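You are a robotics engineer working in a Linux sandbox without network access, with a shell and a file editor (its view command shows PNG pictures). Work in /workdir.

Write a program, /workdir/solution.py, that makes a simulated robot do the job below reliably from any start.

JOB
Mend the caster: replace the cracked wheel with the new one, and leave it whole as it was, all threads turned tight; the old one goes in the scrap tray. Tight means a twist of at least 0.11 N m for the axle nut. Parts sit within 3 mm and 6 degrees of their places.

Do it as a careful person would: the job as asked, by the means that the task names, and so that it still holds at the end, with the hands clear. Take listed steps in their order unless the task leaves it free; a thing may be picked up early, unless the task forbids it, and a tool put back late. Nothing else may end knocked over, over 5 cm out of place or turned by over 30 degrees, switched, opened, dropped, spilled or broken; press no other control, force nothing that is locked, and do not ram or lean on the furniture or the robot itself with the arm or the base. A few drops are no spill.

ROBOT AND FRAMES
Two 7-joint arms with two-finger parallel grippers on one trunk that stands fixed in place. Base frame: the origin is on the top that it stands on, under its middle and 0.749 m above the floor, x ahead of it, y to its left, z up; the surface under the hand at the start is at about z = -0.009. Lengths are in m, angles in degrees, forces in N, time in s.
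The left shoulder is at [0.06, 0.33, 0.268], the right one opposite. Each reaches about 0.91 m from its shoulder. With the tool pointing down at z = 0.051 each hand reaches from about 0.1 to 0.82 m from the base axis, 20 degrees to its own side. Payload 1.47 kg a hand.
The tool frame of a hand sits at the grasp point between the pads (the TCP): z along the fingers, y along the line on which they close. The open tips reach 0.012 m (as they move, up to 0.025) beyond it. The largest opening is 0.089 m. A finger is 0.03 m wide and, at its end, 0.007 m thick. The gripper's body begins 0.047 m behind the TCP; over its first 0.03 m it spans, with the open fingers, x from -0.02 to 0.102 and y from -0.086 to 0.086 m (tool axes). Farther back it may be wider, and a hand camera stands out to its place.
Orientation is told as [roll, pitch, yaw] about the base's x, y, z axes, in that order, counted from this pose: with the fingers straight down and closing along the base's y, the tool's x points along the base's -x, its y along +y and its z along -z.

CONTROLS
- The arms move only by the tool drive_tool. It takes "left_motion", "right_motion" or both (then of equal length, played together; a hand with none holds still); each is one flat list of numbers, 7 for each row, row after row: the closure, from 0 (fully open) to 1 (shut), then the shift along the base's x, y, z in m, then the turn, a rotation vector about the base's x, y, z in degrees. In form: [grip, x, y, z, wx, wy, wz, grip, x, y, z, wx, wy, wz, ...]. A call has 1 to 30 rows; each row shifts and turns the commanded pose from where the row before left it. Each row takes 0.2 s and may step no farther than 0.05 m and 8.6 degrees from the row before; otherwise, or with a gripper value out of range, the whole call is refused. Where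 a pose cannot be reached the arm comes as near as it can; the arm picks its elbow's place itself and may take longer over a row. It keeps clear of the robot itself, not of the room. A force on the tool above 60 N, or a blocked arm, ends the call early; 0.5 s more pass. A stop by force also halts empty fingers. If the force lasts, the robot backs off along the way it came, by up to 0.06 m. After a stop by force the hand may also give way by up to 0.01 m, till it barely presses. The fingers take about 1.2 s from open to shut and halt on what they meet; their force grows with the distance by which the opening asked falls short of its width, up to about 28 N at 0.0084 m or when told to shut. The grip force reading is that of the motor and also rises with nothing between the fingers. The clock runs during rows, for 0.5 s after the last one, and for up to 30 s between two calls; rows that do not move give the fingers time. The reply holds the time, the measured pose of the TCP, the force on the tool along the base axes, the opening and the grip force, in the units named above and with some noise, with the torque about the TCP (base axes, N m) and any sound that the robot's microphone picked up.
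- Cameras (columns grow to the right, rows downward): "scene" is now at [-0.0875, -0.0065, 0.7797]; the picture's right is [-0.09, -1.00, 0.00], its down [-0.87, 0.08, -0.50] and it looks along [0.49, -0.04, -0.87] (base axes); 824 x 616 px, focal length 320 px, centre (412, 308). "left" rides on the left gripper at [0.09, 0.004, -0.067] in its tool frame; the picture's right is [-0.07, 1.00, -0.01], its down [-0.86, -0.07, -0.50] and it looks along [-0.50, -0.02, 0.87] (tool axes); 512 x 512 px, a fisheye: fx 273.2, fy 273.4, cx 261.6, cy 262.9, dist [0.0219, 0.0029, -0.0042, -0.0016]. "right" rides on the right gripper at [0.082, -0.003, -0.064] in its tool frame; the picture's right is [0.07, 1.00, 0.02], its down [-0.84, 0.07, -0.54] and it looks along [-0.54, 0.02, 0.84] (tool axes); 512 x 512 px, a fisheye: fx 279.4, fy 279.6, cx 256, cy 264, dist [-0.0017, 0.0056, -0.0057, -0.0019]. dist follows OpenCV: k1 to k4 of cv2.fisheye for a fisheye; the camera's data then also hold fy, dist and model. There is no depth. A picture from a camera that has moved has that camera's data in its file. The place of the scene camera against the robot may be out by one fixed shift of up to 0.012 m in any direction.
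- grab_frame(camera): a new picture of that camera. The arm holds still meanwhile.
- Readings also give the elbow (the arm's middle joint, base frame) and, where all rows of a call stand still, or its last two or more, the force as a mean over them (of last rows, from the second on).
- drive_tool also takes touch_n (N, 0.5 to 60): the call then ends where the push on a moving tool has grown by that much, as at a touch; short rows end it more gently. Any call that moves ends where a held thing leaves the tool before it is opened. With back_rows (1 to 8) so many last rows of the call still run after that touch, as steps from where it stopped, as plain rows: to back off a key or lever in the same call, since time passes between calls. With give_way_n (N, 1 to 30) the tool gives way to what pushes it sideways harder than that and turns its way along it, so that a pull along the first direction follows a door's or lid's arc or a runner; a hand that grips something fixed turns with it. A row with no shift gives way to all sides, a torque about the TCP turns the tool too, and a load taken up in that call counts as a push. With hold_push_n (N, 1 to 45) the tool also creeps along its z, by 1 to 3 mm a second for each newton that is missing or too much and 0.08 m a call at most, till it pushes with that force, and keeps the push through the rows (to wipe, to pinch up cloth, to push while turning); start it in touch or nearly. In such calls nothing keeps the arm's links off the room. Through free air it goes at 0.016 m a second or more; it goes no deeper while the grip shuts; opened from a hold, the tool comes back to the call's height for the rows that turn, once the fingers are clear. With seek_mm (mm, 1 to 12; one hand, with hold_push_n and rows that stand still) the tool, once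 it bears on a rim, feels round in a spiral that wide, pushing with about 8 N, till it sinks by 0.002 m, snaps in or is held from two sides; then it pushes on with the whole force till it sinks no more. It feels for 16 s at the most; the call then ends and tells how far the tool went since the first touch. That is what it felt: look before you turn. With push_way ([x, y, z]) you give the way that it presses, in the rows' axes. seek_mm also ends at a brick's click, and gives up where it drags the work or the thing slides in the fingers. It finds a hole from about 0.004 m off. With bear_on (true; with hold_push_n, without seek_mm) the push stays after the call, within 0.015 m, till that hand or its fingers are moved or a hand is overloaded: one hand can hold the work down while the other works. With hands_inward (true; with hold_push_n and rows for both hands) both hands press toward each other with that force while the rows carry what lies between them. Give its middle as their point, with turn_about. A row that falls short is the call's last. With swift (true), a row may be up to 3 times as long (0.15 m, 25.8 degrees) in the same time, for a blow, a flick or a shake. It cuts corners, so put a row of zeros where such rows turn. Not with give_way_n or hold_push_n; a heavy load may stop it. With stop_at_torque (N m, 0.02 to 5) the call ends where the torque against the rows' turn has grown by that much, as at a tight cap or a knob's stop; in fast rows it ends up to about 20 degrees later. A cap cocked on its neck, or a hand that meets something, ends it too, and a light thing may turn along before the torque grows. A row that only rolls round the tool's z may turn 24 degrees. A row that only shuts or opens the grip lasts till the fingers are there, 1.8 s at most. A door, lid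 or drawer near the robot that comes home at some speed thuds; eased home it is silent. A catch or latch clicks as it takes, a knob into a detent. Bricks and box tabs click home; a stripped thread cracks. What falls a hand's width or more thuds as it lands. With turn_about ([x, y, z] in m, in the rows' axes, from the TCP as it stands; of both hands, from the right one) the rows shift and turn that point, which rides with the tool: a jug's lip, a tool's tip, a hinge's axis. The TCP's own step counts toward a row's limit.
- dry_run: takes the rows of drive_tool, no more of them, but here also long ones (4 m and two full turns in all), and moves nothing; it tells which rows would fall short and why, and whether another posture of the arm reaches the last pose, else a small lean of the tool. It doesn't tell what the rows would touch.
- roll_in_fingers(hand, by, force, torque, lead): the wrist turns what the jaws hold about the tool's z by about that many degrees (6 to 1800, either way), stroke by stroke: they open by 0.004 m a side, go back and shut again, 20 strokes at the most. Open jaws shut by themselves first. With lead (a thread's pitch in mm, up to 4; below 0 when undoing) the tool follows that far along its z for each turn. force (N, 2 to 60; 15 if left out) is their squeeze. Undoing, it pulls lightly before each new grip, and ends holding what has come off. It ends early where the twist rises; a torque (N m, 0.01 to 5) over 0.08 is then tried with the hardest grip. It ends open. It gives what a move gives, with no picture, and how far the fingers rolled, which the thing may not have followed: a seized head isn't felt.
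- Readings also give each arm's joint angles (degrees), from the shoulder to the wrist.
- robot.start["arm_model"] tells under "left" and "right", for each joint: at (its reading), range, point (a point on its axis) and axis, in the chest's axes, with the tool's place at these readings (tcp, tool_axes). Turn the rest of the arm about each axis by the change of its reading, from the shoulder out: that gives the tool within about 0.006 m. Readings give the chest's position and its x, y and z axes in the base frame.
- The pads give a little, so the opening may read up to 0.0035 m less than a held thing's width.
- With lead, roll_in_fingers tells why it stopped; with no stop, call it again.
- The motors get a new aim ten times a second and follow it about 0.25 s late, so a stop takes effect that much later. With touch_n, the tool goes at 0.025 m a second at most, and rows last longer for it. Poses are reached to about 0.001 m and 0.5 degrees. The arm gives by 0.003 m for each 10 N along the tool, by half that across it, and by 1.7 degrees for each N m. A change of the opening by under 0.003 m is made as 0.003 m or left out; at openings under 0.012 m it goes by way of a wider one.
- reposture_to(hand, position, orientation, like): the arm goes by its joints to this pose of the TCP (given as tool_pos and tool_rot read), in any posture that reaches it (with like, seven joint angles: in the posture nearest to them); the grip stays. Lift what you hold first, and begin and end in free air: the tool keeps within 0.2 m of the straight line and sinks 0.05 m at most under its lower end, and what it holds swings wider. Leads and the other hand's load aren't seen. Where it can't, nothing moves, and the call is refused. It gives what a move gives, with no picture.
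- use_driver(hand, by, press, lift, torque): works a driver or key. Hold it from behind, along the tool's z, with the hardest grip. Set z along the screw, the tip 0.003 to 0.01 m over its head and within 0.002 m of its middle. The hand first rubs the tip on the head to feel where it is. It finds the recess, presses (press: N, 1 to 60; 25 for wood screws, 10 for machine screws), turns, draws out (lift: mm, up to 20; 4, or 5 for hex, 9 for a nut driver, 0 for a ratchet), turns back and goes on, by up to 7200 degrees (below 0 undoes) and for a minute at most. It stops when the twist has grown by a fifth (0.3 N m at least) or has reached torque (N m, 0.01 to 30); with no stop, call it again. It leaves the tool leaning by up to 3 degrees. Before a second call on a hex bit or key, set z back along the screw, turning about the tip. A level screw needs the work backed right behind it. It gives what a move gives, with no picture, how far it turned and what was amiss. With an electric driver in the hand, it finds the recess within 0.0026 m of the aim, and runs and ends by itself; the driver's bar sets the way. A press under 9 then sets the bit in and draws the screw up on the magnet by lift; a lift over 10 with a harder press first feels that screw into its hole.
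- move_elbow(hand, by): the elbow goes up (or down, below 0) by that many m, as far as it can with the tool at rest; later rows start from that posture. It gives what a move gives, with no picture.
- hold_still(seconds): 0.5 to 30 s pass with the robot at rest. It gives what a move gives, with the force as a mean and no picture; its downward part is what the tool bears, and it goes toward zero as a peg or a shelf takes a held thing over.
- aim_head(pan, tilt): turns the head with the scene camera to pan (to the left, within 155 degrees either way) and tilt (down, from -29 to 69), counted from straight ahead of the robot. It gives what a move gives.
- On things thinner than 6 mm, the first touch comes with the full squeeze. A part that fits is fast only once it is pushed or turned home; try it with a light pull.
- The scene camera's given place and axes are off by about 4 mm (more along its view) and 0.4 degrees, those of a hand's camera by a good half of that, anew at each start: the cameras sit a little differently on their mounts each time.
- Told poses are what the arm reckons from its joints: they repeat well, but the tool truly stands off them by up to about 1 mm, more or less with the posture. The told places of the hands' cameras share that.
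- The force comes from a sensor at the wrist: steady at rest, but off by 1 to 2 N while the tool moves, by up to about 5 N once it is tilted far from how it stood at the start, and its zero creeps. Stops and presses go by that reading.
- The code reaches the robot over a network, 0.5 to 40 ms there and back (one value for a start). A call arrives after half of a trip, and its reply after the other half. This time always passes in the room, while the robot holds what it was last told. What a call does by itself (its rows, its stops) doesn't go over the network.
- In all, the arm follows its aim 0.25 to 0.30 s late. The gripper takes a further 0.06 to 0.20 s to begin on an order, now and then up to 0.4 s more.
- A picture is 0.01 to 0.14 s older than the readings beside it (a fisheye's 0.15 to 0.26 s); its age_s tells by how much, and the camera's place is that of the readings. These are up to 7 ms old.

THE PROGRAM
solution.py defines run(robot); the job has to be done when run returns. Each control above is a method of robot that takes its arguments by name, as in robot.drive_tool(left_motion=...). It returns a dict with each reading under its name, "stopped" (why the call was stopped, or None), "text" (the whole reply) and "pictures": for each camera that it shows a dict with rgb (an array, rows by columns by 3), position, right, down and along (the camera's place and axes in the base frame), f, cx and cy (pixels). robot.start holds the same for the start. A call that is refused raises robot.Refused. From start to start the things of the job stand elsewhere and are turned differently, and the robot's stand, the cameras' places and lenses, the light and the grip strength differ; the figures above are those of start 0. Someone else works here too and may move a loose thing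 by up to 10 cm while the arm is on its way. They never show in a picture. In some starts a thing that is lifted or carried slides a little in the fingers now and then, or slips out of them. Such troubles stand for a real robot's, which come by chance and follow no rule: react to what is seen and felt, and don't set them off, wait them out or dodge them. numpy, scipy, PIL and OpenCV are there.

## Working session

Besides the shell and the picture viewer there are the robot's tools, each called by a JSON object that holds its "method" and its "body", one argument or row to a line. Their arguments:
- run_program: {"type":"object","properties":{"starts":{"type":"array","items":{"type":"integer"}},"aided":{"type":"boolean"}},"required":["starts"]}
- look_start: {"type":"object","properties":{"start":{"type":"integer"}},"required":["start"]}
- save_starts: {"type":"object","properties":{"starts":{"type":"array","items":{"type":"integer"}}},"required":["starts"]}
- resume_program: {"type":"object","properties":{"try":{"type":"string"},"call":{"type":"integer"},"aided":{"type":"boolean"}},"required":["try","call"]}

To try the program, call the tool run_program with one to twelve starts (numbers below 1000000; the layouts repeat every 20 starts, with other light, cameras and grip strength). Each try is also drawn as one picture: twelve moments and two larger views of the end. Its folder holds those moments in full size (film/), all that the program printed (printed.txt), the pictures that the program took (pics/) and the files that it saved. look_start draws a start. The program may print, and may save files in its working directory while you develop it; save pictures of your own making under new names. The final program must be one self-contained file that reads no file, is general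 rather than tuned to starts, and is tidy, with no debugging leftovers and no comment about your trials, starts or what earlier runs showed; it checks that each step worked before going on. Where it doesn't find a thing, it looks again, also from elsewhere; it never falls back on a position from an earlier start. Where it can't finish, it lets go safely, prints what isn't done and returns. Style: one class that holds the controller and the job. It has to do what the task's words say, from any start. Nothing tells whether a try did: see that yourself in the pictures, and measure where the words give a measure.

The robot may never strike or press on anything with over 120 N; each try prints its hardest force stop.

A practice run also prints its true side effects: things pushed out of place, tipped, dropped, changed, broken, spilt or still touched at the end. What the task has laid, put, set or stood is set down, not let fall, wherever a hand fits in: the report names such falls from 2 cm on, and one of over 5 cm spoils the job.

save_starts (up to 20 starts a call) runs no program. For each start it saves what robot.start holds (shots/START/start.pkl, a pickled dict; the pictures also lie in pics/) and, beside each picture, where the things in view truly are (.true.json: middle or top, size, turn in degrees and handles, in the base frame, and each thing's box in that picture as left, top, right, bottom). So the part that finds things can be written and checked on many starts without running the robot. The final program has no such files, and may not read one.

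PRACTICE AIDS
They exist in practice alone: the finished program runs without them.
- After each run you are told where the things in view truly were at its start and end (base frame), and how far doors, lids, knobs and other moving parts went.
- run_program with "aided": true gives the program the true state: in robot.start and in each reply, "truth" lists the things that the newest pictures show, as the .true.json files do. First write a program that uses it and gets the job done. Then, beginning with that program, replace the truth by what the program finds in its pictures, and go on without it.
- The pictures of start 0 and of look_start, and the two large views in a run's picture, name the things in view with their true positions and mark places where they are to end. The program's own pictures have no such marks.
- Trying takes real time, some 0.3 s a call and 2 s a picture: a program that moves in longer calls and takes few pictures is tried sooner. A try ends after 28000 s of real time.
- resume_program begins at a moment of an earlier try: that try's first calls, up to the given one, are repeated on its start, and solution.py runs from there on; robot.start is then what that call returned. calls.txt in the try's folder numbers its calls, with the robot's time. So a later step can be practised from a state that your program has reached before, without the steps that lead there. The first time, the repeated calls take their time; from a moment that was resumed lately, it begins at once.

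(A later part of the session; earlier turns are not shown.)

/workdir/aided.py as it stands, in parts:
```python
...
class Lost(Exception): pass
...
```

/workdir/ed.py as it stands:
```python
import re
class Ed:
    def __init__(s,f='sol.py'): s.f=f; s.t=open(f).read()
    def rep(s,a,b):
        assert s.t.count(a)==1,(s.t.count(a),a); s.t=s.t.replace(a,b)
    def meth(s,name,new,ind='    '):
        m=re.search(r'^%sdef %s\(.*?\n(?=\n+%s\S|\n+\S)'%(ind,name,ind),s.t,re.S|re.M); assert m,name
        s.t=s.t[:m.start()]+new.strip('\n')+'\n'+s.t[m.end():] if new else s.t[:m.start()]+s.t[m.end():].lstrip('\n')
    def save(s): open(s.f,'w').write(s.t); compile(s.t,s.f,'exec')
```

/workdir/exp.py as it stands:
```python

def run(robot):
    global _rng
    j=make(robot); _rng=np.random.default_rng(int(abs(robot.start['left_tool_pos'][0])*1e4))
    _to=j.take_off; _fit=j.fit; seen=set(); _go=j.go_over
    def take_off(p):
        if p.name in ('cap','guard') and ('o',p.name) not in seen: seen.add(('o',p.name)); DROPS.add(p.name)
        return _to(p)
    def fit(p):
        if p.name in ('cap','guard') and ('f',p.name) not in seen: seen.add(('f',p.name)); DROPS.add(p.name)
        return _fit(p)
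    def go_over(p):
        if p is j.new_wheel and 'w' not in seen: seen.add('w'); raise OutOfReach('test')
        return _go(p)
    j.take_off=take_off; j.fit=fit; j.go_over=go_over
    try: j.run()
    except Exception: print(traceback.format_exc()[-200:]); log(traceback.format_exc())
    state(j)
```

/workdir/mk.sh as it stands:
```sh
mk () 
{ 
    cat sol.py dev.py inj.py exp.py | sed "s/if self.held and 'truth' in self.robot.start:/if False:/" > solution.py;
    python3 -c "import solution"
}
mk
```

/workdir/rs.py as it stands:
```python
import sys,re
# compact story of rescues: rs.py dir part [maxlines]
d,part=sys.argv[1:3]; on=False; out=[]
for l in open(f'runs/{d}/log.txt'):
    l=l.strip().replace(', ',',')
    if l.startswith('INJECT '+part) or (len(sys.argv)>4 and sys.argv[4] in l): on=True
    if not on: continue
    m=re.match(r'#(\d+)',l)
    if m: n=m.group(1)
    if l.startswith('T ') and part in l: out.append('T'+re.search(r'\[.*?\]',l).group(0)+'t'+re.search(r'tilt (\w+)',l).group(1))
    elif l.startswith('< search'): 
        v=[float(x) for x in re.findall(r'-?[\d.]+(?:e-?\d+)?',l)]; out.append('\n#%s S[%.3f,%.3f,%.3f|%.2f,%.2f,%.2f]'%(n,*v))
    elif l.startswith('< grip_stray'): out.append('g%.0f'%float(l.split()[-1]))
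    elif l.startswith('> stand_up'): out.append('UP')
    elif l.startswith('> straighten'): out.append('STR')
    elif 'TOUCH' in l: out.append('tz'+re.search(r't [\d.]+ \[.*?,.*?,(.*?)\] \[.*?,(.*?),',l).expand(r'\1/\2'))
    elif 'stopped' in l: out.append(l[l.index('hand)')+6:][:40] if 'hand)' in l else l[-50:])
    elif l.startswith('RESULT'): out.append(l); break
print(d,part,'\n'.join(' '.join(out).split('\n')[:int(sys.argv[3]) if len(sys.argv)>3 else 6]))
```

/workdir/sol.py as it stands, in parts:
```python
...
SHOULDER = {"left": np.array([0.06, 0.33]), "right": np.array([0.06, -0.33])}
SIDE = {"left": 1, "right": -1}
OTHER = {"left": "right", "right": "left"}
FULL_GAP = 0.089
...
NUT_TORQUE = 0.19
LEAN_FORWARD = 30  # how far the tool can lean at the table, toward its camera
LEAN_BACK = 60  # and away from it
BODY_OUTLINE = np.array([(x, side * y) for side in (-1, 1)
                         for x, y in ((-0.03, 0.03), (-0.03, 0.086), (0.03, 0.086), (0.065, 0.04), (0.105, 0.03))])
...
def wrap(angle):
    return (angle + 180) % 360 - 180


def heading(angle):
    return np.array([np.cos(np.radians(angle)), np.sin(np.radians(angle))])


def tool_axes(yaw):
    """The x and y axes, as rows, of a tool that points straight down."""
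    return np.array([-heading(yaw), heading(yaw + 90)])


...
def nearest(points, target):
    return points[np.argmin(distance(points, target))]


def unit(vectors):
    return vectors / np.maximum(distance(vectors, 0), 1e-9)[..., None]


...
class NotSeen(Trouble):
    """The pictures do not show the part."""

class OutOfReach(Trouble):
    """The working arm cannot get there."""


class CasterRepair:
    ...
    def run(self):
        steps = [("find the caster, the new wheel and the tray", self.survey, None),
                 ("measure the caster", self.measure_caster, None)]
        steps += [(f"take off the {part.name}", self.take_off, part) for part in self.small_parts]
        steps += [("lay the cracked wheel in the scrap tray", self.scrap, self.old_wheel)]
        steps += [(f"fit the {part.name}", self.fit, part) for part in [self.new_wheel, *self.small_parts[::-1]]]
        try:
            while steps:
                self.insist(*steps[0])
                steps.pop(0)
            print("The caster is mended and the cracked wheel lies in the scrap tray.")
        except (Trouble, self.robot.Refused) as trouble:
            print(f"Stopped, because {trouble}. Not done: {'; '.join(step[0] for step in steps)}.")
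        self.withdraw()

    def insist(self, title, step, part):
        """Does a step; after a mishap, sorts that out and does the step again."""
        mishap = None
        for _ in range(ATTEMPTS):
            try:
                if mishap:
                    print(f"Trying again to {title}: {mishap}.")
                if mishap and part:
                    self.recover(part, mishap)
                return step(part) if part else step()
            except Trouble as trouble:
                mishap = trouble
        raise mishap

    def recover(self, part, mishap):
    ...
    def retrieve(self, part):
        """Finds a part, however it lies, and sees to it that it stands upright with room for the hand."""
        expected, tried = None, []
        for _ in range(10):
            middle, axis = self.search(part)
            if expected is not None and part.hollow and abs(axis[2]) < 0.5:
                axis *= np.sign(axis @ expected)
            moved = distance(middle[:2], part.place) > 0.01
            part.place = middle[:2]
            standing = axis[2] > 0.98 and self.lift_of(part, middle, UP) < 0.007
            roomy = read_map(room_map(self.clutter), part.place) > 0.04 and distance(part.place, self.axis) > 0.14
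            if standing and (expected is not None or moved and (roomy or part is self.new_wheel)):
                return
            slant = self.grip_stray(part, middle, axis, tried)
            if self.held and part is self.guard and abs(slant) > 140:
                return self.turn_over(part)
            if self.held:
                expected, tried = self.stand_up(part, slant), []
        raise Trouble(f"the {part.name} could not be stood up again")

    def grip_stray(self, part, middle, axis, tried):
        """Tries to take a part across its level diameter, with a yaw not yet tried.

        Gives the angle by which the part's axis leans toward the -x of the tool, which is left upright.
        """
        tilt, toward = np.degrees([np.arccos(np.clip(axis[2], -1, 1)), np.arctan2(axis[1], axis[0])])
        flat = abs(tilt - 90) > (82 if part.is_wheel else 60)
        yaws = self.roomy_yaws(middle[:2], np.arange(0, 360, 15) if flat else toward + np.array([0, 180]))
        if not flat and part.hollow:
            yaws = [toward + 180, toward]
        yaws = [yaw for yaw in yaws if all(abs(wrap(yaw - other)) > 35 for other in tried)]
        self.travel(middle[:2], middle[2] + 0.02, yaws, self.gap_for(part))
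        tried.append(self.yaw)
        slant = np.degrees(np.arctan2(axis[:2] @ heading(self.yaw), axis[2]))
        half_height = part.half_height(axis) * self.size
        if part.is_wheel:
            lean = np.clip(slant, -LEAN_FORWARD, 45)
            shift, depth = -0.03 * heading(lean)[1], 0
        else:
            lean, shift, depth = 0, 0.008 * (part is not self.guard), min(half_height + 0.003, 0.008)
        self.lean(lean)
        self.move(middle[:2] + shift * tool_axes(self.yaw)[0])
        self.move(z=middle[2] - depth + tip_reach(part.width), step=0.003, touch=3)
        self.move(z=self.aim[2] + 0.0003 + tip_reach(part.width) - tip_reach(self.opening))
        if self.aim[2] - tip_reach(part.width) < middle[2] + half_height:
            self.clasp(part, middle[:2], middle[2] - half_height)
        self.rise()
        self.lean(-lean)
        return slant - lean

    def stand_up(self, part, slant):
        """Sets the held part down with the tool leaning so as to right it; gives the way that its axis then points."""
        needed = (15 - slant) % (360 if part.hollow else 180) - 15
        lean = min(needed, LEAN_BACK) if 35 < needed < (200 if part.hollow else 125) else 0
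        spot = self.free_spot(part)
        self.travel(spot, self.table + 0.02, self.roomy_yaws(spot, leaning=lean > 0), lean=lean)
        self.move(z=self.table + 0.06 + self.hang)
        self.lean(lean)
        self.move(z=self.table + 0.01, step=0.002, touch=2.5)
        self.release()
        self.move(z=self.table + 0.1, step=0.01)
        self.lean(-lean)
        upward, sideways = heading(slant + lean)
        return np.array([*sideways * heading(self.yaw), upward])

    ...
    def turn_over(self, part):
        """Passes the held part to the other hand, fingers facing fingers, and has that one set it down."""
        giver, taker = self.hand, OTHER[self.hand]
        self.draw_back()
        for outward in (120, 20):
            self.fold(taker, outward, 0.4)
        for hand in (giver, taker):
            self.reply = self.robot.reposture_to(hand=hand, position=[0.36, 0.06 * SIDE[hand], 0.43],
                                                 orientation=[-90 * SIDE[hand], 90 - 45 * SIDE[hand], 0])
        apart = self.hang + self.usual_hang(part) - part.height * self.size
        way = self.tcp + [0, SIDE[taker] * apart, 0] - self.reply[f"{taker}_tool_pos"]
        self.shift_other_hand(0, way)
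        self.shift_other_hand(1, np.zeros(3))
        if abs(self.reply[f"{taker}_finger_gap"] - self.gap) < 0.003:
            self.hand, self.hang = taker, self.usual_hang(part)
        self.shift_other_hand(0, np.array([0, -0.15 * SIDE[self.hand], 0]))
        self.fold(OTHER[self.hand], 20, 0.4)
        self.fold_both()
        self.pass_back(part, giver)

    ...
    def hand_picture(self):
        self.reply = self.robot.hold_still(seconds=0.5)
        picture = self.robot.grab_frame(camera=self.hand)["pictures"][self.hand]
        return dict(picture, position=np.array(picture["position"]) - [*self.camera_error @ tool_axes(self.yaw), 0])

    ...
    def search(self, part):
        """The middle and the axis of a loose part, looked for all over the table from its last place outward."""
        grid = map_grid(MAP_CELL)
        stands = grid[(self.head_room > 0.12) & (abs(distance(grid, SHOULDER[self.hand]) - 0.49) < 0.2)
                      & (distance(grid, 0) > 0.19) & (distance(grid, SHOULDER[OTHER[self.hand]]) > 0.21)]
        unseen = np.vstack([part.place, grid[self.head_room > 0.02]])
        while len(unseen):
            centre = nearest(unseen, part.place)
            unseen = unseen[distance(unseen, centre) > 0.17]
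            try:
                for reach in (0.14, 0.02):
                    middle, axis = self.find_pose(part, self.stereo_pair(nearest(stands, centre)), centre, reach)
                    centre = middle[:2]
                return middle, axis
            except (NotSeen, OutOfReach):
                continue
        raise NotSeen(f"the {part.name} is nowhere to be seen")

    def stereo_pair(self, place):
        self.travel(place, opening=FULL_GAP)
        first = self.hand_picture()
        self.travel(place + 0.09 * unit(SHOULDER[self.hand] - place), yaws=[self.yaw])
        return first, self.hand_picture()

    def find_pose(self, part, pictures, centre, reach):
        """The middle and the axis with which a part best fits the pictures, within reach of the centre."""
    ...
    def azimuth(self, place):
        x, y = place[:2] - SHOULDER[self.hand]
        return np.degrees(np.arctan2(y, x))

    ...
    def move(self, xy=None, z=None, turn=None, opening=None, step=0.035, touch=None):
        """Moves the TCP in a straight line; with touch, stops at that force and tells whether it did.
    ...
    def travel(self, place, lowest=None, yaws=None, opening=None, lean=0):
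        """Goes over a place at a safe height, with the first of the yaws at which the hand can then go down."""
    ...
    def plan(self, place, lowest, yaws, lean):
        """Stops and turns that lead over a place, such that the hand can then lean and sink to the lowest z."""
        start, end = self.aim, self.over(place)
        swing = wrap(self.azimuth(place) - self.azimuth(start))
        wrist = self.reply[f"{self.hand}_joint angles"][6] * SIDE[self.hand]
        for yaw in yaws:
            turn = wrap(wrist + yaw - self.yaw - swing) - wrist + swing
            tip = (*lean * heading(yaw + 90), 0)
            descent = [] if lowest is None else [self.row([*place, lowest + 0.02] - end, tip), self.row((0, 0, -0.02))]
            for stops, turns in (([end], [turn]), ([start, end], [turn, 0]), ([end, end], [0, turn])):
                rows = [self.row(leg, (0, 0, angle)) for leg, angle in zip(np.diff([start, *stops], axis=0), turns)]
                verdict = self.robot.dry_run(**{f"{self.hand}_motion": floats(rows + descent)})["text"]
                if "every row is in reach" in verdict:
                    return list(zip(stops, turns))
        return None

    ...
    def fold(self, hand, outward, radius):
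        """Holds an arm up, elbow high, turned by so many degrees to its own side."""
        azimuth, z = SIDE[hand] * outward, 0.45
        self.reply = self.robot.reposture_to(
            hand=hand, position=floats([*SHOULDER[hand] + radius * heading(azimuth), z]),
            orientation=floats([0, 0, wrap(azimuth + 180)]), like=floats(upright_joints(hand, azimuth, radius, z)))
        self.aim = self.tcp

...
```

View /workdir/v/a.png

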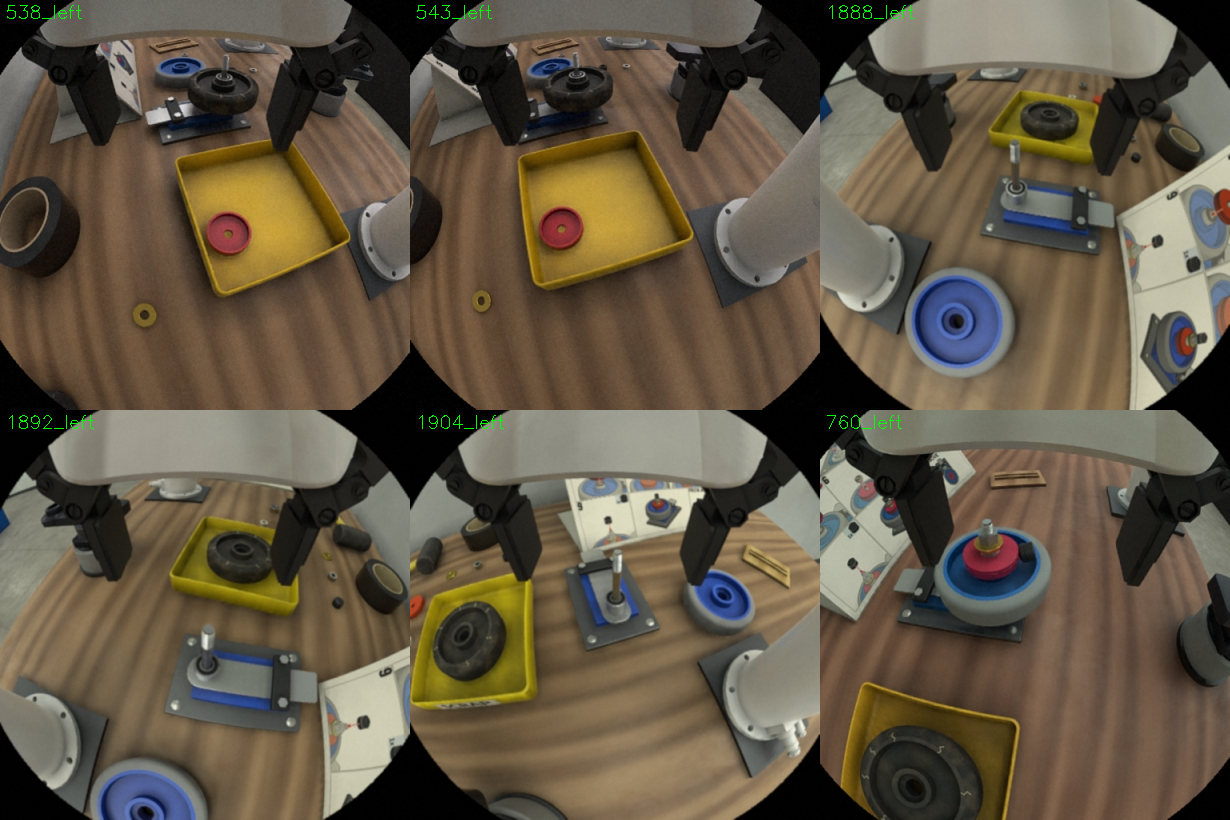

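```bash
cd /workdir && cat > /tmp/e.py <<'EOF'
from ed import *
e=Ed()
e.rep('''        for outward in (120, 20):
            self.fold(taker, outward, 0.4)
        for hand in (giver, taker):
            self.reply = self.robot.reposture_to(hand=hand, position=[0.36, 0.06 * SIDE[hand], 0.43],
                                                 orientation=[-90 * SIDE[hand], 90 - 45 * SIDE[hand], 0])
''','''        for hand, outward in ((giver, 0), (taker, 120), (taker, 0)):
            self.fold(hand, outward, 0.4)
        for hand, side in SIDE.items():
            self.reply = self.robot.reposture_to(hand=hand, position=[0.36, 0.06 * side, 0.43],
                                                 orientation=[-90 * side, 135 * side, 0])
''')
e.rep("self.fold(OTHER[self.hand], 20, 0.4)","self.fold(OTHER[self.hand], 0, 0.4)")
e.rep("self.stereo_pair(nearest(stands, centre))","self.stereo_pair(nearest(stands, centre), centre)")
e.rep('''                    middle, axis = self.find_pose(part, self.stereo_pair(nearest(stands, centre), centre), centre, reach)
''','''                    pictures = self.stereo_pair(nearest(stands, centre), centre)
                    middle, axis = self.find_pose(part, pictures, centre, reach)
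''')
e.meth('stereo_pair','''    def stereo_pair(self, stand, target):
        """Two hand pictures side by side, which look toward the target rather than away from it."""
        sideways = [self.azimuth(stand) - 90, self.azimuth(stand) + 90]
        self.travel(stand, yaws=sorted(sideways, key=lambda yaw: heading(yaw) @ (stand - target) > 0.03),
                    opening=FULL_GAP)
        first = self.hand_picture()
        self.travel(stand + 0.09 * unit(SHOULDER[self.hand] - stand), yaws=[self.yaw])
        return first, self.hand_picture()
''')
e.rep('''            slant = self.grip_stray(part, middle, axis, tried)
''','''            tried = [] if moved else tried
            slant = self.grip_stray(part, middle, axis, tried)
''')
e.rep('''        if part.is_wheel:
            lean = np.clip(slant, -LEAN_FORWARD, 45)
            shift, depth = -0.03 * heading(lean)[1], 0
        else:
            lean, shift, depth = 0, 0.008 * (part is not self.guard), min(half_height + 0.003, 0.008)
        self.lean(lean)
        self.move(middle[:2] + shift * tool_axes(self.yaw)[0])
''','''        if part.is_wheel:
            lean, off_centre, depth = np.clip(slant, -30, 45), 0, 0
        else:
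            lean = -15 if part is self.cap and tilt > 150 else 0
            off_centre, depth = 0.008 * (part is not self.guard), min(half_height + 0.003, 0.008)
        self.lean(lean)
        self.move(middle[:2] + (off_centre - 0.025 * heading(lean)[1]) * tool_axes(self.yaw)[0])
''')
e.rep('''LEAN_FORWARD = 30  # how far the tool can lean at the table, toward its camera
LEAN_BACK = 60  # and away from it
''','''MOST_LEAN = 60  # of a tool whose tips are at the table
''')
e.rep("min(needed, LEAN_BACK)","min(needed, MOST_LEAN)")
e.rep('''class OutOfReach(Trouble):''','''class Lost(Trouble):
    """The part was looked for all over the table, in vain."""


class OutOfReach(Trouble):''')
e.rep('raise NotSeen(f"the {part.name} is nowhere','raise Lost(f"the {part.name} is nowhere')
e.rep('''            except Trouble as trouble:
                mishap = trouble
        raise mishap
''','''            except (Trouble, self.robot.Refused) as trouble:
                if isinstance(mishap, Lost) and isinstance(trouble, Lost):
                    break
                mishap = trouble
        raise mishap
''')
e.rep('''            turn = wrap(wrist + yaw - self.yaw - swing) - wrist + swing
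''','''            turn = wrap(wrist + yaw - self.yaw - swing) - wrist + swing
            if abs(turn) > 390:
                continue
''')
e.save()
EOF
PYTHONPATH=. python3 /tmp/e.py; sed -i "s/if p is j.new_wheel and 'w' not in seen:/if p is j.new_wheel and 'w' not in seen and distance(p.place,SHOULDER['right'])>.24:/" exp.py; bash mk.sh; python3 rs.py 029_start114 guard 8 | cut -c1-250;  python3 rs.py 029_start115 cap 12 | cut -c1-200
```

```text
029_start114 guard T[0.333,0.162,0.001]t0 
#168 S[0.333,0.161,-0.001|0.02,-0.04,1.00] tz0.0448/-0.1 g-1 
#191 S[0.334,0.162,-0.000|-0.01,-0.02,1.00] tz0.0449/0.0 g-1 
#214 S[0.334,0.162,0.000|-0.01,0.00,1.00] tz0.0447/0.2 g0 
#237 S[0.334,0.161,0.001|-0.01,0.07,1.00] tz0.0447/-0.1 g3 
#260 S[0.335,0.161,-0.001|0.00,0.03,1.00] tz0.0449/0.3 g-1 
#283 S[0.335,0.162,-0.001|0.03,0.03,1.00] tz0.0449/0.0 g1 
#307 S[0.336,0.162,-0.000|-0.00,0.04,1.00] g-2 UP T[0.337,0.163,0.146]t0 tz0.0135/0.1 T[0.335,0.388,-0.003]t0 
029_start115 cap T[0.377,-0.102,0.001]t180 
#62 S[0.376,-0.100,0.002|0.01,-0.01,-1.00] g179 UP T[0.376,-0.101,0.147]t180 tz0.0215/59.9 T[0.443,-0.047,0.001]t180 
#97 S[0.443,-0.045,0.002|0.03,-0.01,-1.00] g178 T[0.528,-0.1,0.001]t180 
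#124 S[0.528,-0.096,0.002|0.03,-0.00,-1.00] g180 UP T[0.529,-0.099,0.146]t180 tz0.0233/59.7 T[0.438,-0.048,0.001]t180 
#159 S[0.438,-0.046,0.002|0.02,0.01,-1.00] g180 UP T[0.439,-0.046,0.147]t180 tz0.0214/59.9 T[0.441,-0.049,0.001]t180 
#194 S[0.442,-0.046,0.002|-0.01,0.01,-1.00] g-179 UP T[0.442,-0.048,0.146]t180 tz0.0242/59.7 T[0.44,-0.047,0.001]t180 
#229 S[0.439,-0.045,0.001|0.01,-0.00,-1.00] T[0.476,-0.008,0.003]t90 
#254 S[0.475,-0.008,0.003|0.91,0.42,-0.01] g-91 UP T[0.475,-0.009,0.15]t90 tz0.0187/59.9 T[0.444,-0.032,0.001]t0 
#288 S[0.444,-0.029,0.002|-0.01,0.01,1.00] T[0.443,-0.033,0.146]t0 tz0.0199/-0.2 T[0.443,-0.025,0.001]t0 tz0.0202/0.0 tz0.0188/0.0 tz0.0191/0.0 
#394 S[0.373,0.192,-0.000|0.00,0.01,1.00] tz0.0167/0.1 tz0.0266/0.0 tz0.0435/0.0 STR
```

{"method": "run_program", "body": {
  "starts": [116,117,118,119,128,125],
  "aided": true
}}

```text
start 116: the program ran to its end; ended at 2011 s after 1228 calls; force stops 0; side effects: none; picture: runs/030_start116/film.png
truly, at the start (base frame, m): new wheel middle [0.188, -0.17, 0.012], turned 32.0 degrees; thread guard middle [0.215, -0.021, 0.072], turned -91.0 degrees; thick washer middle [0.215, -0.021, 0.087], turned -91.0 degrees; axle nut middle [0.215, -0.021, 0.095], turned -91.0 degrees; axle cap middle [0.215, -0.021, 0.109], turned -91.0 degrees; cracked wheel middle [0.215, -0.021, 0.05], turned -91.0 degrees; scrap top [0.25, 0.187, 0.002], turned -101.0 degrees; scrap tray middle [0.25, 0.187, 0.015], turned -101.0 degrees; duct tape middle [0.513, 0.171, 0.023], turned -38.0 degrees; rubber mallet middle [0.52, 0.466, 0.026], turned -113.0 degrees; caster leaflet middle [0.447, -0.348, 0.13], turned -83.0 degrees
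truly, at the end (base frame, m): new wheel middle [0.216, -0.021, 0.05], turned 46.0 degrees; thread guard middle [0.215, -0.021, 0.072], turned 38.0 degrees; axle spacer middle [0.215, -0.021, 0.081], turned -93.0 degrees; thick washer middle [0.215, -0.021, 0.087], turned 102.0 degrees; axle nut middle [0.215, -0.021, 0.095], turned -7.0 degrees; axle cap middle [0.215, -0.021, 0.109], turned -20.0 degrees; cracked wheel middle [0.15, 0.155, 0.045], turned -16.0 degrees; scrap top [0.263, 0.191, 0.002], turned -107.0 degrees; scrap tray middle [0.263, 0.191, 0.015], turned -107.0 degrees
Trying again to take off the cap: the cap slipped out of the fingers.
Trying again to take off the guard: the guard slipped out of the fingers.
Trying again to fit the guard: the guard slipped out of the fingers.
Trying again to fit the guard: the guard could not be stood up again.
Trying again to fit the guard: the guard could not be stood up again.
Trying again to fit the washer: a move was cut short (stopped in row 1 (left hand): the held thing left the tool; the commanded pose is now the measured one).
Trying again to fit the cap: the cap slipped out of the fingers.
The caster is mended and the cracked wheel lies in the scrap tray.

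start 117: the program ran to its end; ended at 1402 s after 745 calls; force stops 0; side effects: none; picture: runs/030_start117/film.png
truly, at the start (base frame, m): new wheel middle [0.236, -0.355, 0.007], turned 5.0 degrees; thread guard middle [0.224, -0.191, 0.069], turned -96.0 degrees; axle spacer middle [0.224, -0.191, 0.079], turned -96.0 degrees; thick washer middle [0.224, -0.191, 0.085], turned -96.0 degrees; axle nut middle [0.224, -0.191, 0.093], turned -96.0 degrees; axle cap middle [0.224, -0.191, 0.108], turned -96.0 degrees; cracked wheel middle [0.224, -0.191, 0.047], turned -96.0 degrees; scrap top [0.272, 0.032, -0.004], turned -89.0 degrees; caster leaflet middle [0.49, -0.481, 0.129], turned -97.0 degrees; duct tape middle [0.597, -0.024, 0.016], turned -76.0 degrees; rubber mallet middle [0.6, 0.204, 0.019], turned -86.0 degrees; scrap tray middle [0.272, 0.032, 0.009], turned -89.0 degrees; washer rest middle [0.128, -0.486, -0.001], turned -91.0 degrees
truly, at the end (base frame, m): new wheel middle [0.225, -0.191, 0.047], turned -86.0 degrees; thread guard middle [0.225, -0.191, 0.069], turned 47.0 degrees; thick washer middle [0.225, -0.191, 0.085], turned -96.0 degrees; axle cap middle [0.224, -0.191, 0.108], turned 115.0 degrees; cracked wheel middle [0.272, 0.029, 0.011], turned -96.0 degrees; scrap top [0.27, 0.029, -0.004], turned -90.0 degrees; scrap tray middle [0.27, 0.029, 0.009], turned -90.0 degrees
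Trying again to take off the cap: the cap slipped out of the fingers.
Trying again to take off the guard: the guard slipped out of the fingers.
Trying again to fit the guard: the guard slipped out of the fingers.
Trying again to fit the nut: the nut does not stand where it was.
Trying again to fit the cap: the cap slipped out of the fingers.
The caster is mended and the cracked wheel lies in the scrap tray.

start 118: the program ran to its end; ended at 1469 s after 841 calls; force stops 0; side effects: none; picture: runs/030_start118/film.png
truly, at the start (base frame, m): new wheel middle [0.236, -0.302, 0.009], turned -49.0 degrees; thread guard middle [0.264, -0.105, 0.069], turned -94.0 degrees; thick washer middle [0.264, -0.105, 0.085], turned -94.0 degrees; axle nut middle [0.264, -0.105, 0.093], turned -94.0 degrees; axle cap middle [0.264, -0.105, 0.107], turned -94.0 degrees; cracked wheel middle [0.264, -0.105, 0.048], turned -94.0 degrees; scrap top [0.304, 0.126, -0.002], turned -94.0 degrees; caster leaflet middle [0.494, -0.38, 0.122], turned -108.0 degrees; scrap tray middle [0.304, 0.126, 0.011], turned -94.0 degrees; duct tape middle [0.63, 0.099, 0.02], turned -66.0 degrees; rubber mallet middle [0.606, 0.336, 0.021], turned -86.0 degrees; washer rest middle [0.238, -0.487, 0.002], turned -88.0 degrees
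truly, at the end (base frame, m): new wheel middle [0.264, -0.105, 0.048], turned -145.0 degrees; thread guard middle [0.264, -0.105, 0.069], turned 77.0 degrees; thick washer middle [0.264, -0.105, 0.085], turned 149.0 degrees; axle cap middle [0.264, -0.105, 0.107], turned -56.0 degrees; cracked wheel middle [0.304, 0.128, 0.013], turned -95.0 degrees; scrap top [0.304, 0.126, -0.002], turned -94.0 degrees; scrap tray middle [0.304, 0.126, 0.011], turned -94.0 degrees
Trying again to take off the cap: the cap slipped out of the fingers.
Trying again to take off the guard: the guard slipped out of the fingers.
Trying again to fit the new wheel: the new wheel slipped out of the fingers.
Trying again to fit the new wheel: test.
Trying again to fit the bearing: the bearing slipped out of the fingers.
Trying again to fit the guard: the guard slipped out of the fingers.
Trying again to fit the washer: a move was cut short (stopped in row 1 (left hand): the held thing left the tool; the commanded pose is now the measured one).
Trying again to fit the cap: the cap slipped out of the fingers.
The caster is mended and the cracked wheel lies in the scrap tray.

start 119: the program ran to its end; ended at 1449 s after 830 calls; force stops 2, the hardest at 169 N; side effects: none; picture: runs/030_start119/film.png
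truly, at the start (base frame, m): new wheel middle [0.326, 0.212, 0.008], turned -8.0 degrees; thread guard middle [0.292, -0.021, 0.069], turned -92.0 degrees; thick washer middle [0.292, -0.021, 0.085], turned -92.0 degrees; axle nut middle [0.292, -0.021, 0.093], turned -92.0 degrees; axle cap middle [0.292, -0.021, 0.107], turned -92.0 degrees; cracked wheel middle [0.292, -0.021, 0.047], turned -92.0 degrees; scrap top [0.341, -0.183, -0.003], turned -78.0 degrees; duct tape middle [0.575, 0.165, 0.018], turned -86.0 degrees; scrap tray middle [0.341, -0.183, 0.01], turned -78.0 degrees; caster leaflet middle [0.577, -0.206, 0.128], turned -86.0 degrees; washer rest middle [0.246, -0.377, 0.001], turned -106.0 degrees
truly, at the end (base frame, m): new wheel middle [0.291, -0.022, 0.047], turned -104.0 degrees; thread guard middle [0.291, -0.022, 0.069], turned 157.0 degrees; axle spacer middle [0.291, -0.022, 0.079], turned -96.0 degrees; thick washer middle [0.291, -0.022, 0.085], turned -96.0 degrees; axle cap middle [0.292, -0.021, 0.107], turned 134.0 degrees; cracked wheel middle [0.339, -0.185, 0.012], turned 178.0 degrees; scrap top [0.341, -0.183, -0.003], turned -78.0 degrees
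Trying again to take off the cap: the cap slipped out of the fingers.
Trying again to take off the guard: the guard slipped out of the fingers.
Trying again to fit the new wheel: test.
Trying again to fit the guard: the guard slipped out of the fingers.
Trying again to fit the cap: the cap slipped out of the fingers.
Trying again to fit the cap: the cap slipped out of the fingers.
The caster is mended and the cracked wheel lies in the scrap tray.

start 128: the program ran to its end; ended at 652 s after 628 calls; force stops 0; side effects: none; picture: runs/030_start128/film.png
truly, at the start (base frame, m): new wheel middle [0.327, -0.329, 0.01], turned 86.0 degrees; thread guard middle [0.295, -0.138, 0.07], turned -85.0 degrees; thick washer middle [0.295, -0.138, 0.086], turned -85.0 degrees; axle nut middle [0.295, -0.138, 0.094], turned -85.0 degrees; axle cap middle [0.295, -0.138, 0.109], turned -85.0 degrees; cracked wheel middle [0.295, -0.138, 0.048], turned -85.0 degrees; scrap top [0.303, 0.092, -0.002], turned -88.0 degrees; caster leaflet middle [0.601, -0.358, 0.134], turned -85.0 degrees; scrap tray middle [0.303, 0.092, 0.011], turned -88.0 degrees; rubber mallet middle [0.532, 0.338, 0.023], turned -121.0 degrees; duct tape middle [0.625, 0.119, 0.019], turned -103.0 degrees; washer rest middle [0.289, -0.521, 0.002], turned -32.0 degrees
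truly, at the end (base frame, m): new wheel middle [0.327, -0.329, 0.01], turned 86.0 degrees; thread guard middle [0.294, -0.138, 0.07], turned -85.0 degrees; thick washer middle [0.294, -0.138, 0.086], turned -85.0 degrees; axle nut middle [0.295, -0.138, 0.094], turned -85.0 degrees; axle cap middle [0.245, -0.144, 0.002], turned -105.0 degrees; cracked wheel middle [0.294, -0.138, 0.048], turned -85.0 degrees; scrap top [0.303, 0.092, -0.002], turned -88.0 degrees; scrap tray middle [0.303, 0.092, 0.011], turned -88.0 degrees
Trying again to take off the cap: the cap slipped out of the fingers.
Trying again to take off the cap: the cap is nowhere to be seen.
Stopped, because the cap is nowhere to be seen. Not done: take off the cap; take off the nut; take off the washer; take off the spacer; take off the guard; take off the bearing; lay the cracked wheel

start 125: the program ran to its end; ended at 1758 s after 1340 calls; force stops 0; side effects: cw guard on the floor; picture: runs/030_start125/film.png
truly, at the start (base frame, m): new wheel middle [0.261, -0.319, 0.008], turned -22.0 degrees; thread guard middle [0.256, -0.128, 0.068], turned -87.0 degrees; axle spacer middle [0.256, -0.128, 0.078], turned -87.0 degrees; thick washer middle [0.256, -0.128, 0.084], turned -87.0 degrees; axle nut middle [0.256, -0.128, 0.092], turned -87.0 degrees; axle cap middle [0.256, -0.128, 0.107], turned -87.0 degrees; cracked wheel middle [0.256, -0.128, 0.047], turned -87.0 degrees; scrap top [0.272, 0.103, -0.003], turned -89.0 degrees; caster leaflet middle [0.565, -0.347, 0.123], turned -90.0 degrees; washer rest middle [0.259, -0.499, 0.001], turned -142.0 degrees; scrap tray middle [0.272, 0.103, 0.01], turned -89.0 degrees; duct tape middle [0.542, 0.068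, 0.018], turned -119.0 degrees
truly, at the end (base frame, m): new wheel middle [0.256, -0.129, 0.047], turned -129.0 degrees; wheel bearing middle [0.257, -0.128, 0.063], turned -84.0 degrees; thick washer middle [0.342, 0.353, -0.005], turned -87.0 degrees; axle nut middle [0.335, 0.271, -0.002], turned -127.0 degrees; axle cap middle [0.426, -0.044, 0.001], turned -113.0 degrees; cracked wheel middle [0.276, 0.109, 0.012], turned -87.0 degrees; scrap top [0.273, 0.102, -0.003], turned -89.0 degrees; scrap tray middle [0.273, 0.102, 0.01], turned -89.0 degrees
Trying again to take off the cap: the cap slipped out of the fingers.
Trying again to take off the guard: the guard slipped out of the fingers.
Trying again to fit the guard: the guard slipped out of the fingers.
Trying again to fit the guard: a move was cut short (hand out of reach).
Trying again to fit the guard: a move was cut short (hand out of reach).
Trying again to fit the guard: a move was cut short (hand out of reach).
Trying again to fit the guard: a move was cut short (hand out of reach).
Stopped, because a move was cut short (hand out of reach). Not done: fit the guard; fit the spacer; fit the washer; fit the nut; fit the cap.
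```

```bash
cd /workdir && grep -n -E "force on the tool|above|blocked" runs/030_start119/log.txt | cut -c1-330; grep -n -i -E "force" runs/030_start119/printed.txt runs/030_start119/calls.txt | head -5 | cut -c1-200; echo; for s in 116 118; do grep -B16 -A3 "fit the washer: a move" runs/030_start$s/log.txt | sed 's/ M \[[^]]*\]//' | cut -c1-200; done
```

```text
940:    #671 drive  t 1248.8 [0.379, 0.0047, 0.0611] [0.7, -0.6, -94.9] F [1.1, -6.4, -0.2] M [0.66, 0.09, 0.03] g 0.0 stopped in row 3 (left hand): the force on the tool passed its limit at 169 N (the readings are from after the stop) ['stops so far: 1, the hardest at 169 N']
941:    #672 hold_  t 1249.5 [0.3788, 0.0098, 0.0525] [0.3, 0.2, -94.4] F [-1.1, 0.5, 2.0] M [-0.01, 0.04, -0.02] g 0.0 stopped (left hand): the force on the tool passed its limit at 62 N (the readings are from after the stop) ['stops so far: 2, the hardest at 169 N']

    #1047 drive  t 1617.5 [0.2152, -0.0207, 0.1709] [-0.1, 0.1, 114.7] F [-0.2, -0.1, -0.3] g 0.0124  
    #1049 drive  t 1620.6 [0.3499, 0.3493, 0.1706] [-0.1, 0.1, 114.8] F [0.0, 0.2, -0.5] g 0.0411  
> close_look (washer)
    #1050 drive  t 1621.8 [0.3496, 0.3492, 0.0707] [0.0, 0.0, 114.7] F [0.1, 0.1, -0.6] g 0.0411  
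    #1051 hold_  t 1622.8 [0.3496, 0.3492, 0.0708] [-0.1, 0.1, 114.7] F [0.1, 0.0, -0.6] g 0.0411  
    #1052 pic 148 left
      T axle spacer [0.216, -0.021, 0.081] yaw -93.0 tilt 0 [0.077, 0.085]
> match (pic,washer,[0.3502, 0.3485],0.0300,0.0004)
< match ([0.351, 0.3485],0.9595)
< close_look ([0.351, 0.3485],114.7000)
    #1053 drive  t 1623.6 [0.3502, 0.3485, 0.0398] [0.0, 0.1, 114.8] F [0.1, -0.3, -0.3] g 0.0411  
> grip (washer,[0.3505, 0.3482],-0.0017)
    #1054 drive  t 1624.4 [0.3501, 0.3486, 0.0376] [-0.1, 0.1, 114.8] F [0.1, -0.3, -0.4] g 0.0411  
    #1055 drive {'touch_n': 3} t 1625.9 [0.3506, 0.3487, 0.0244] [-0.1, 0.1, 114.7] F [0.2, -0.2, -0.4] g 0.0411  
    #1056 drive  t 1627.9 [0.3503, 0.3485, 0.0257] [-0.1, 0.0, 114.7] F [0.0, -0.2, 0.4] g 0.0 stopped in row 1 (left hand): the held thing left the tool 
    #1057 hold_  t 1629.4 [0.3503, 0.3485, 0.0257] [-0.1, 0.1, 114.7] F [-0.1, -0.2, 0.0] g 0.0  
PRINT Trying again to fit the washer: a move was cut short (stopped in row 1 (left hand): the held thing left the tool; the commanded pose is now the measured one).
> recover (washer,a move was cut short (stopped in row 1 (left hand): the held thing left the tool; the commanded pose is now the measured one))
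> retrieve (washer)
> search (washer)
    #666 drive  t 1110.5 [0.2641, -0.105, 0.1669] [0.1, 0.4, 116.0] F [0.1, -0.2, -0.4] g 0.0132  
    #668 drive  t 1112.8 [0.4788, 0.0441, 0.1672] [0.2, 0.5, 116.0] F [-0.2, -0.4, 0.0] g 0.0412  
> close_look (washer)
    #669 drive  t 1113.9 [0.4793, 0.0433, 0.0673] [0.1, 0.4, 116.0] F [0.0, -0.5, -0.1] g 0.0412  
    #670 hold_  t 1115.0 [0.4791, 0.0436, 0.0675] [0.1, 0.4, 116.0] F [0.1, -0.2, -0.1] g 0.0412  
    #671 pic 81 left
      T axle spacer [0.264, -0.105, 0.079] yaw -96.0 tilt 0 [0.075, 0.083]
> match (pic,washer,[0.4794, 0.044],0.0300,0.0004)
< match ([0.4794, 0.0444],0.9446)
< close_look ([0.4794, 0.0444],116.0000)
    #672 drive  t 1115.9 [0.4791, 0.0441, 0.0357] [0.1, 0.4, 116.0] F [-0.1, -0.5, -0.3] g 0.0412  
> grip (washer,[0.4794, 0.0442],-0.0050)
    #673 drive  t 1116.7 [0.479, 0.0442, 0.0341] [0.0, 0.4, 116.0] F [-0.2, -0.1, -0.4] g 0.0412  
    #674 drive {'touch_n': 3} t 1118.2 [0.4789, 0.0439, 0.0198] [0.1, 0.4, 116.0] F [0.0, -0.3, -0.2] g 0.0412  
    #675 drive  t 1120.2 [0.479, 0.0444, 0.0224] [0.1, 0.4, 116.0] F [0.0, -0.3, -0.3] g 0.0 stopped in row 1 (left hand): the held thing left the tool 
    #676 hold_  t 1121.7 [0.4791, 0.0442, 0.0224] [0.1, 0.4, 116.0] F [-0.2, -0.4, 0.1] g 0.0  
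PRINT Trying again to fit the washer: a move was cut short (stopped in row 1 (left hand): the held thing left the tool; the commanded pose is now the measured one).
> recover (washer,a move was cut short (stopped in row 1 (left hand): the held thing left the tool; the commanded pose is now the measured one))
> retrieve (washer)
> search (washer)
```

```bash
cd /workdir && sed -n 915,948p runs/030_start119/log.txt | sed 's/ M \[[^]]*\]//' | cut -c1-200; echo; for f in runs/024*/log.txt runs/030*/log.txt runs/017*/log.txt; do awk '/^> fit \(washer/{p=1} p&&/^> grip/{g=1;n=0; s=$0} g{n++; if(n==3||n==4) s=s" | "$0} n==4&&g{print s; exit}' $f | sed -E 's/> grip \(washer,\[[^]]*\],//; s/#[0-9]+ drive[^[]*\[[-0-9.]+, [-0-9.]+, //g; s/ M \[[^]]*\]//g; s/ +/ /g' | cut -c1-170; done
```

```text
> find_pose (cap,(pic,pic),[0.4959, -0.1017],0.0200)
    #649 drive  t 1221.5 [0.3835, 0.1192, 0.1654] [0.1, -0.1, -123.0] F [-0.2, -0.5, -0.2] g 0.0887  
    #650 hold_  t 1222.5 [0.3836, 0.1191, 0.1654] [0.1, -0.1, -123.0] F [0.0, -0.6, -0.2] g 0.0887  
    #651 pic 71 left
    #653 drive  t 1223.8 [0.3075, 0.1676, 0.1657] [0.3, 0.0, -122.5] F [0.3, -0.2, -0.1] g 0.0887  
    #654 hold_  t 1224.8 [0.3079, 0.1675, 0.1657] [0.2, 0.0, -122.5] F [0.3, -0.4, -0.1] g 0.0887  
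    #655 pic 72 left
> find_pose (cap,(pic,pic),[0.386, 0.12],0.1400)
< find_pose ([0.3777, 0.0045, 0.0275],[0.1317, 0.8732, -0.4692])
    #657 drive  t 1228.5 [0.355, 0.0123, 0.165] [0.2, 0.0, -137.2] F [0.1, -0.3, -0.2] g 0.0887  
    #658 hold_  t 1229.5 [0.355, 0.0122, 0.1651] [0.2, 0.0, -137.2] F [0.0, -0.1, -0.5] g 0.0887  
    #659 pic 73 left
    #661 drive  t 1230.8 [0.2935, 0.0778, 0.1653] [0.3, 0.0, -137.2] F [-0.2, -0.3, -0.1] g 0.0887  
    #662 hold_  t 1231.8 [0.2935, 0.0779, 0.1653] [0.2, 0.0, -137.2] F [-0.1, -0.2, -0.1] g 0.0887  
    #663 pic 74 left
> find_pose (cap,(pic,pic),[0.3777, 0.0045],0.0200)
< find_pose ([0.3784, 0.0038, 0.0256],[0.092, 0.9852, -0.1447])
< search ([0.3784, 0.0038, 0.0256],[0.092, 0.9852, -0.1447])
> grip_stray (cap,[0.3784, 0.0038, 0.0256],[0.092, 0.9852, -0.1447],())
    #665 drive  t 1234.1 [0.3761, 0.004, 0.1658] [0.2, 0.2, -95.1] F [0.1, -0.6, 0.0] g 0.0343  
    #666 drive  t 1235.7 [0.3764, 0.0109, 0.1652] [0.3, 0.3, -95.2] F [-0.2, -0.3, -0.2] g 0.0343  
    #667 drive {'touch_n': 3} t 1242.2 [0.3765, 0.0112, 0.0781] [0.3, 0.2, -95.1] F [0.0, -0.4, 0.1] g 0.0343  
    #668 drive {'touch_n': 3} t 1245.8 [0.3767, 0.0113, 0.0442] [0.2, 0.2, -95.2] F [0.7, 0.1, 1.0] g 0.0343 stopped in row 12 (left hand): TOUCH 
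    #669 drive  t 1246.5 [0.3765, 0.0114, 0.0456] [0.3, 0.2, -95.2] F [0.0, -0.5, 0.6] g 0.0347  
    #670 drive  t 1247.9 [0.3772, 0.0116, 0.0454] [0.4, 0.2, -95.0] F [1.4, -0.2, -0.2] g 0.0211  
    #671 drive  t 1248.8 [0.379, 0.0047, 0.0611] [0.7, -0.6, -94.9] F [1.1, -6.4, -0.2] g 0.0 stopped in row 3 (left hand): the force on the tool passed its limit at 169 N (the readings are from after
    #672 hold_  t 1249.5 [0.3788, 0.0098, 0.0525] [0.3, 0.2, -94.4] F [-1.1, 0.5, 2.0] g 0.0 stopped (left hand): the force on the tool passed its limit at 62 N (the readings are from after the stop) 
    #673 drive  t 1250.9 [0.3798, 0.0099, 0.0525] [0.3, 0.2, -94.4] F [-0.1, -0.3, 0.0] g 0.0347  ['stops so far: 2, the hardest at 169 N']
PRINT Trying again to fit the cap: the cap slipped out of the fingers.
> recover (cap,the cap slipped out of the fingers)
> retrieve (cap)
> search (cap)
    #674 drive  t 1252.4 [0.3793, 0.0101, 0.1653] [0.3, 0.1, -94.4] F [0.2, -0.2, -0.4] g 0.0347  ['stops so far: 2, the hardest at 169 N']
    #676 drive  t 1254.2 [0.363, 0.0204, 0.1655] [0.4, 0.1, -135.9] F [0.5, -0.4, -0.2] g 0.0887  ['stops so far: 2, the hardest at 169 N']

-0.0083) | 0.0166] [-0.2, 0.1, 115.8] F [-0.3, 0.5, -0.6] g 0.0424 | 0.0165] [-0.2, 0.1, 115.8] F [-0.4, 0.6, -0.4] g 0.0272 
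0.0003) | 0.0254] [-0.1, -0.1, 126.7] F [0.5, -0.2, 0.3] g 0.0433 | 0.0255] [-0.1, 0.0, 126.7] F [0.4, -0.3, 0.3] g 0.0262 
-0.0072) | 0.018] [0.0, -0.1, 139.6] F [0.6, 0.3, -0.1] g 0.0424 | 0.0182] [0.0, -0.1, 139.6] F [0.6, 0.3, 0.0] g 0.0268 
-0.0095) | 0.0158] [0.2, 0.1, 105.9] F [-0.8, 0.5, 0.2] g 0.0419 | 0.0157] [0.2, 0.1, 105.9] F [-0.7, 0.7, 0.5] g 0.0264 
-0.0003) | 0.0242] [-0.1, 0.1, 115.9] F [0.3, 0.4, 0.4] g 0.042 | 0.0246] [-0.1, 0.1, 115.9] F [-0.5, 0.4, 1.8] g 0.0248 
-0.0068) | 0.018] [-0.1, 0.1, 113.5] F [0.2, 0.1, -0.4] g 0.042 | 0.0178] [0.0, 0.1, 113.5] F [0.2, -0.2, -0.3] g 0.0255 
-0.0042) | 0.0211] [0.0, -0.2, 153.5] F [0.1, 0.4, -0.3] g 0.0428 | 0.0212] [0.0, -0.2, 153.5] F [0.0, 0.6, -0.1] g 0.026 
-0.0082) | 0.0171] [0.1, 0.3, 121.5] F [-0.1, -0.3, 0.1] g 0.0424 | 0.0171] [0.1, 0.3, 121.5] F [0.0, -0.6, 0.1] g 0.0252 
-0.0044) | 0.0209] [0.1, -0.1, 118.0] F [-0.7, -0.1, 0.4] g 0.0421 | 0.0209] [0.1, -0.1, 118.0] F [-0.9, 0.1, 0.5] g 0.0265 
-0.0009) | 0.0238] [-0.2, 0.0, 114.4] F [0.1, 0.2, -0.2] g 0.0424 | 0.024] [-0.2, 0.0, 114.4] F [0.1, 0.3, -0.1] g 0.0265 
-0.0017) | 0.0244] [-0.1, 0.1, 114.7] F [0.2, -0.2, -0.4] g 0.0411 | 0.0257] [-0.1, 0.0, 114.7] F [0.0, -0.2, 0.4] g 0.0 stopped in row 1 (left hand): the held thing left
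-0.0075) | 0.018] [0.0, 0.1, 107.1] F [-0.1, 0.6, 0.1] g 0.0421 | 0.0181] [0.0, 0.1, 107.1] F [0.0, 0.6, 0.3] g 0.0266 
-0.0050) | 0.0198] [0.1, 0.4, 116.0] F [0.0, -0.3, -0.2] g 0.0412 | 0.0224] [0.1, 0.4, 116.0] F [0.0, -0.3, -0.3] g 0.0 stopped in row 1 (left hand): the held thing left 
-0.0065) | 0.0187] [0.2, 0.2, 94.6] F [0.0, -0.1, 0.1] g 0.0425 | 0.0186] [0.2, 0.2, 94.6] F [0.1, 0.1, -0.1] g 0.0252 
-0.0074) | 0.0174] [0.3, 0.0, 109.8] F [0.0, 0.0, 0.4] g 0.0424 | 0.0175] [0.3, 0.0, 109.8] F [0.0, 0.2, 0.8] g 0.0269 
-0.0051) | 0.0202] [0.1, 0.4, 118.0] F [-0.5, -0.5, -0.4] g 0.0418 | 0.0204] [0.1, 0.4, 118.0] F [-0.4, -0.4, -0.3] g 0.0264 
-0.0070) | 0.0174] [0.2, 0.0, 109.7] F [0.6, 0.8, 0.0] g 0.0423 | 0.0176] [0.1, 0.0, 109.7] F [0.7, 0.7, 0.2] g 0.0273 
-0.0059) | 0.0187] [-0.1, -0.1, 109.5] F [0.0, 0.3, -0.5] g 0.0422 | 0.019] [-0.2, 0.0, 109.5] F [0.3, 0.0, 0.3] g 0.0266 
-0.0074) | 0.0177] [-0.1, 0.1, 108.0] F [-0.2, -0.1, 0.1] g 0.0421 | 0.0179] [-0.1, 0.1, 108.0] F [-0.3, -0.1, 0.2] g 0.0269 
-0.0082) | 0.0167] [0.2, 0.1, 120.4] F [0.0, -0.3, 0.6] g 0.0424 | 0.0167] [0.2, 0.1, 120.4] F [-0.1, -0.3, 0.6] g 0.0252 
-0.0089) | 0.016] [0.1, 0.0, 121.9] F [0.1, -0.6, -0.3] g 0.0424 | 0.0161] [0.1, 0.0, 121.9] F [0.2, -0.4, -0.4] g 0.0248 
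-0.0064) | 0.0188] [-0.3, 0.2, 122.3] F [0.3, -0.1, 0.5] g 0.042 | 0.0189] [-0.3, 0.2, 122.3] F [0.2, -0.2, 0.6] g 0.0265 
-0.0088) | 0.0158] [0.2, -0.1, 93.8] F [0.1, -0.1, -0.2] g 0.0432 | 0.0158] [0.2, -0.1, 93.8] F [0.1, 0.1, 0.0] g 0.0264 
-0.0019) | 0.023] [-0.1, 0.2, 145.0] F [0.3, -0.5, -0.1] g 0.0413 | 0.0232] [-0.1, 0.2, 145.0] F [0.4, -0.5, 0.0] g 0.0256 
```

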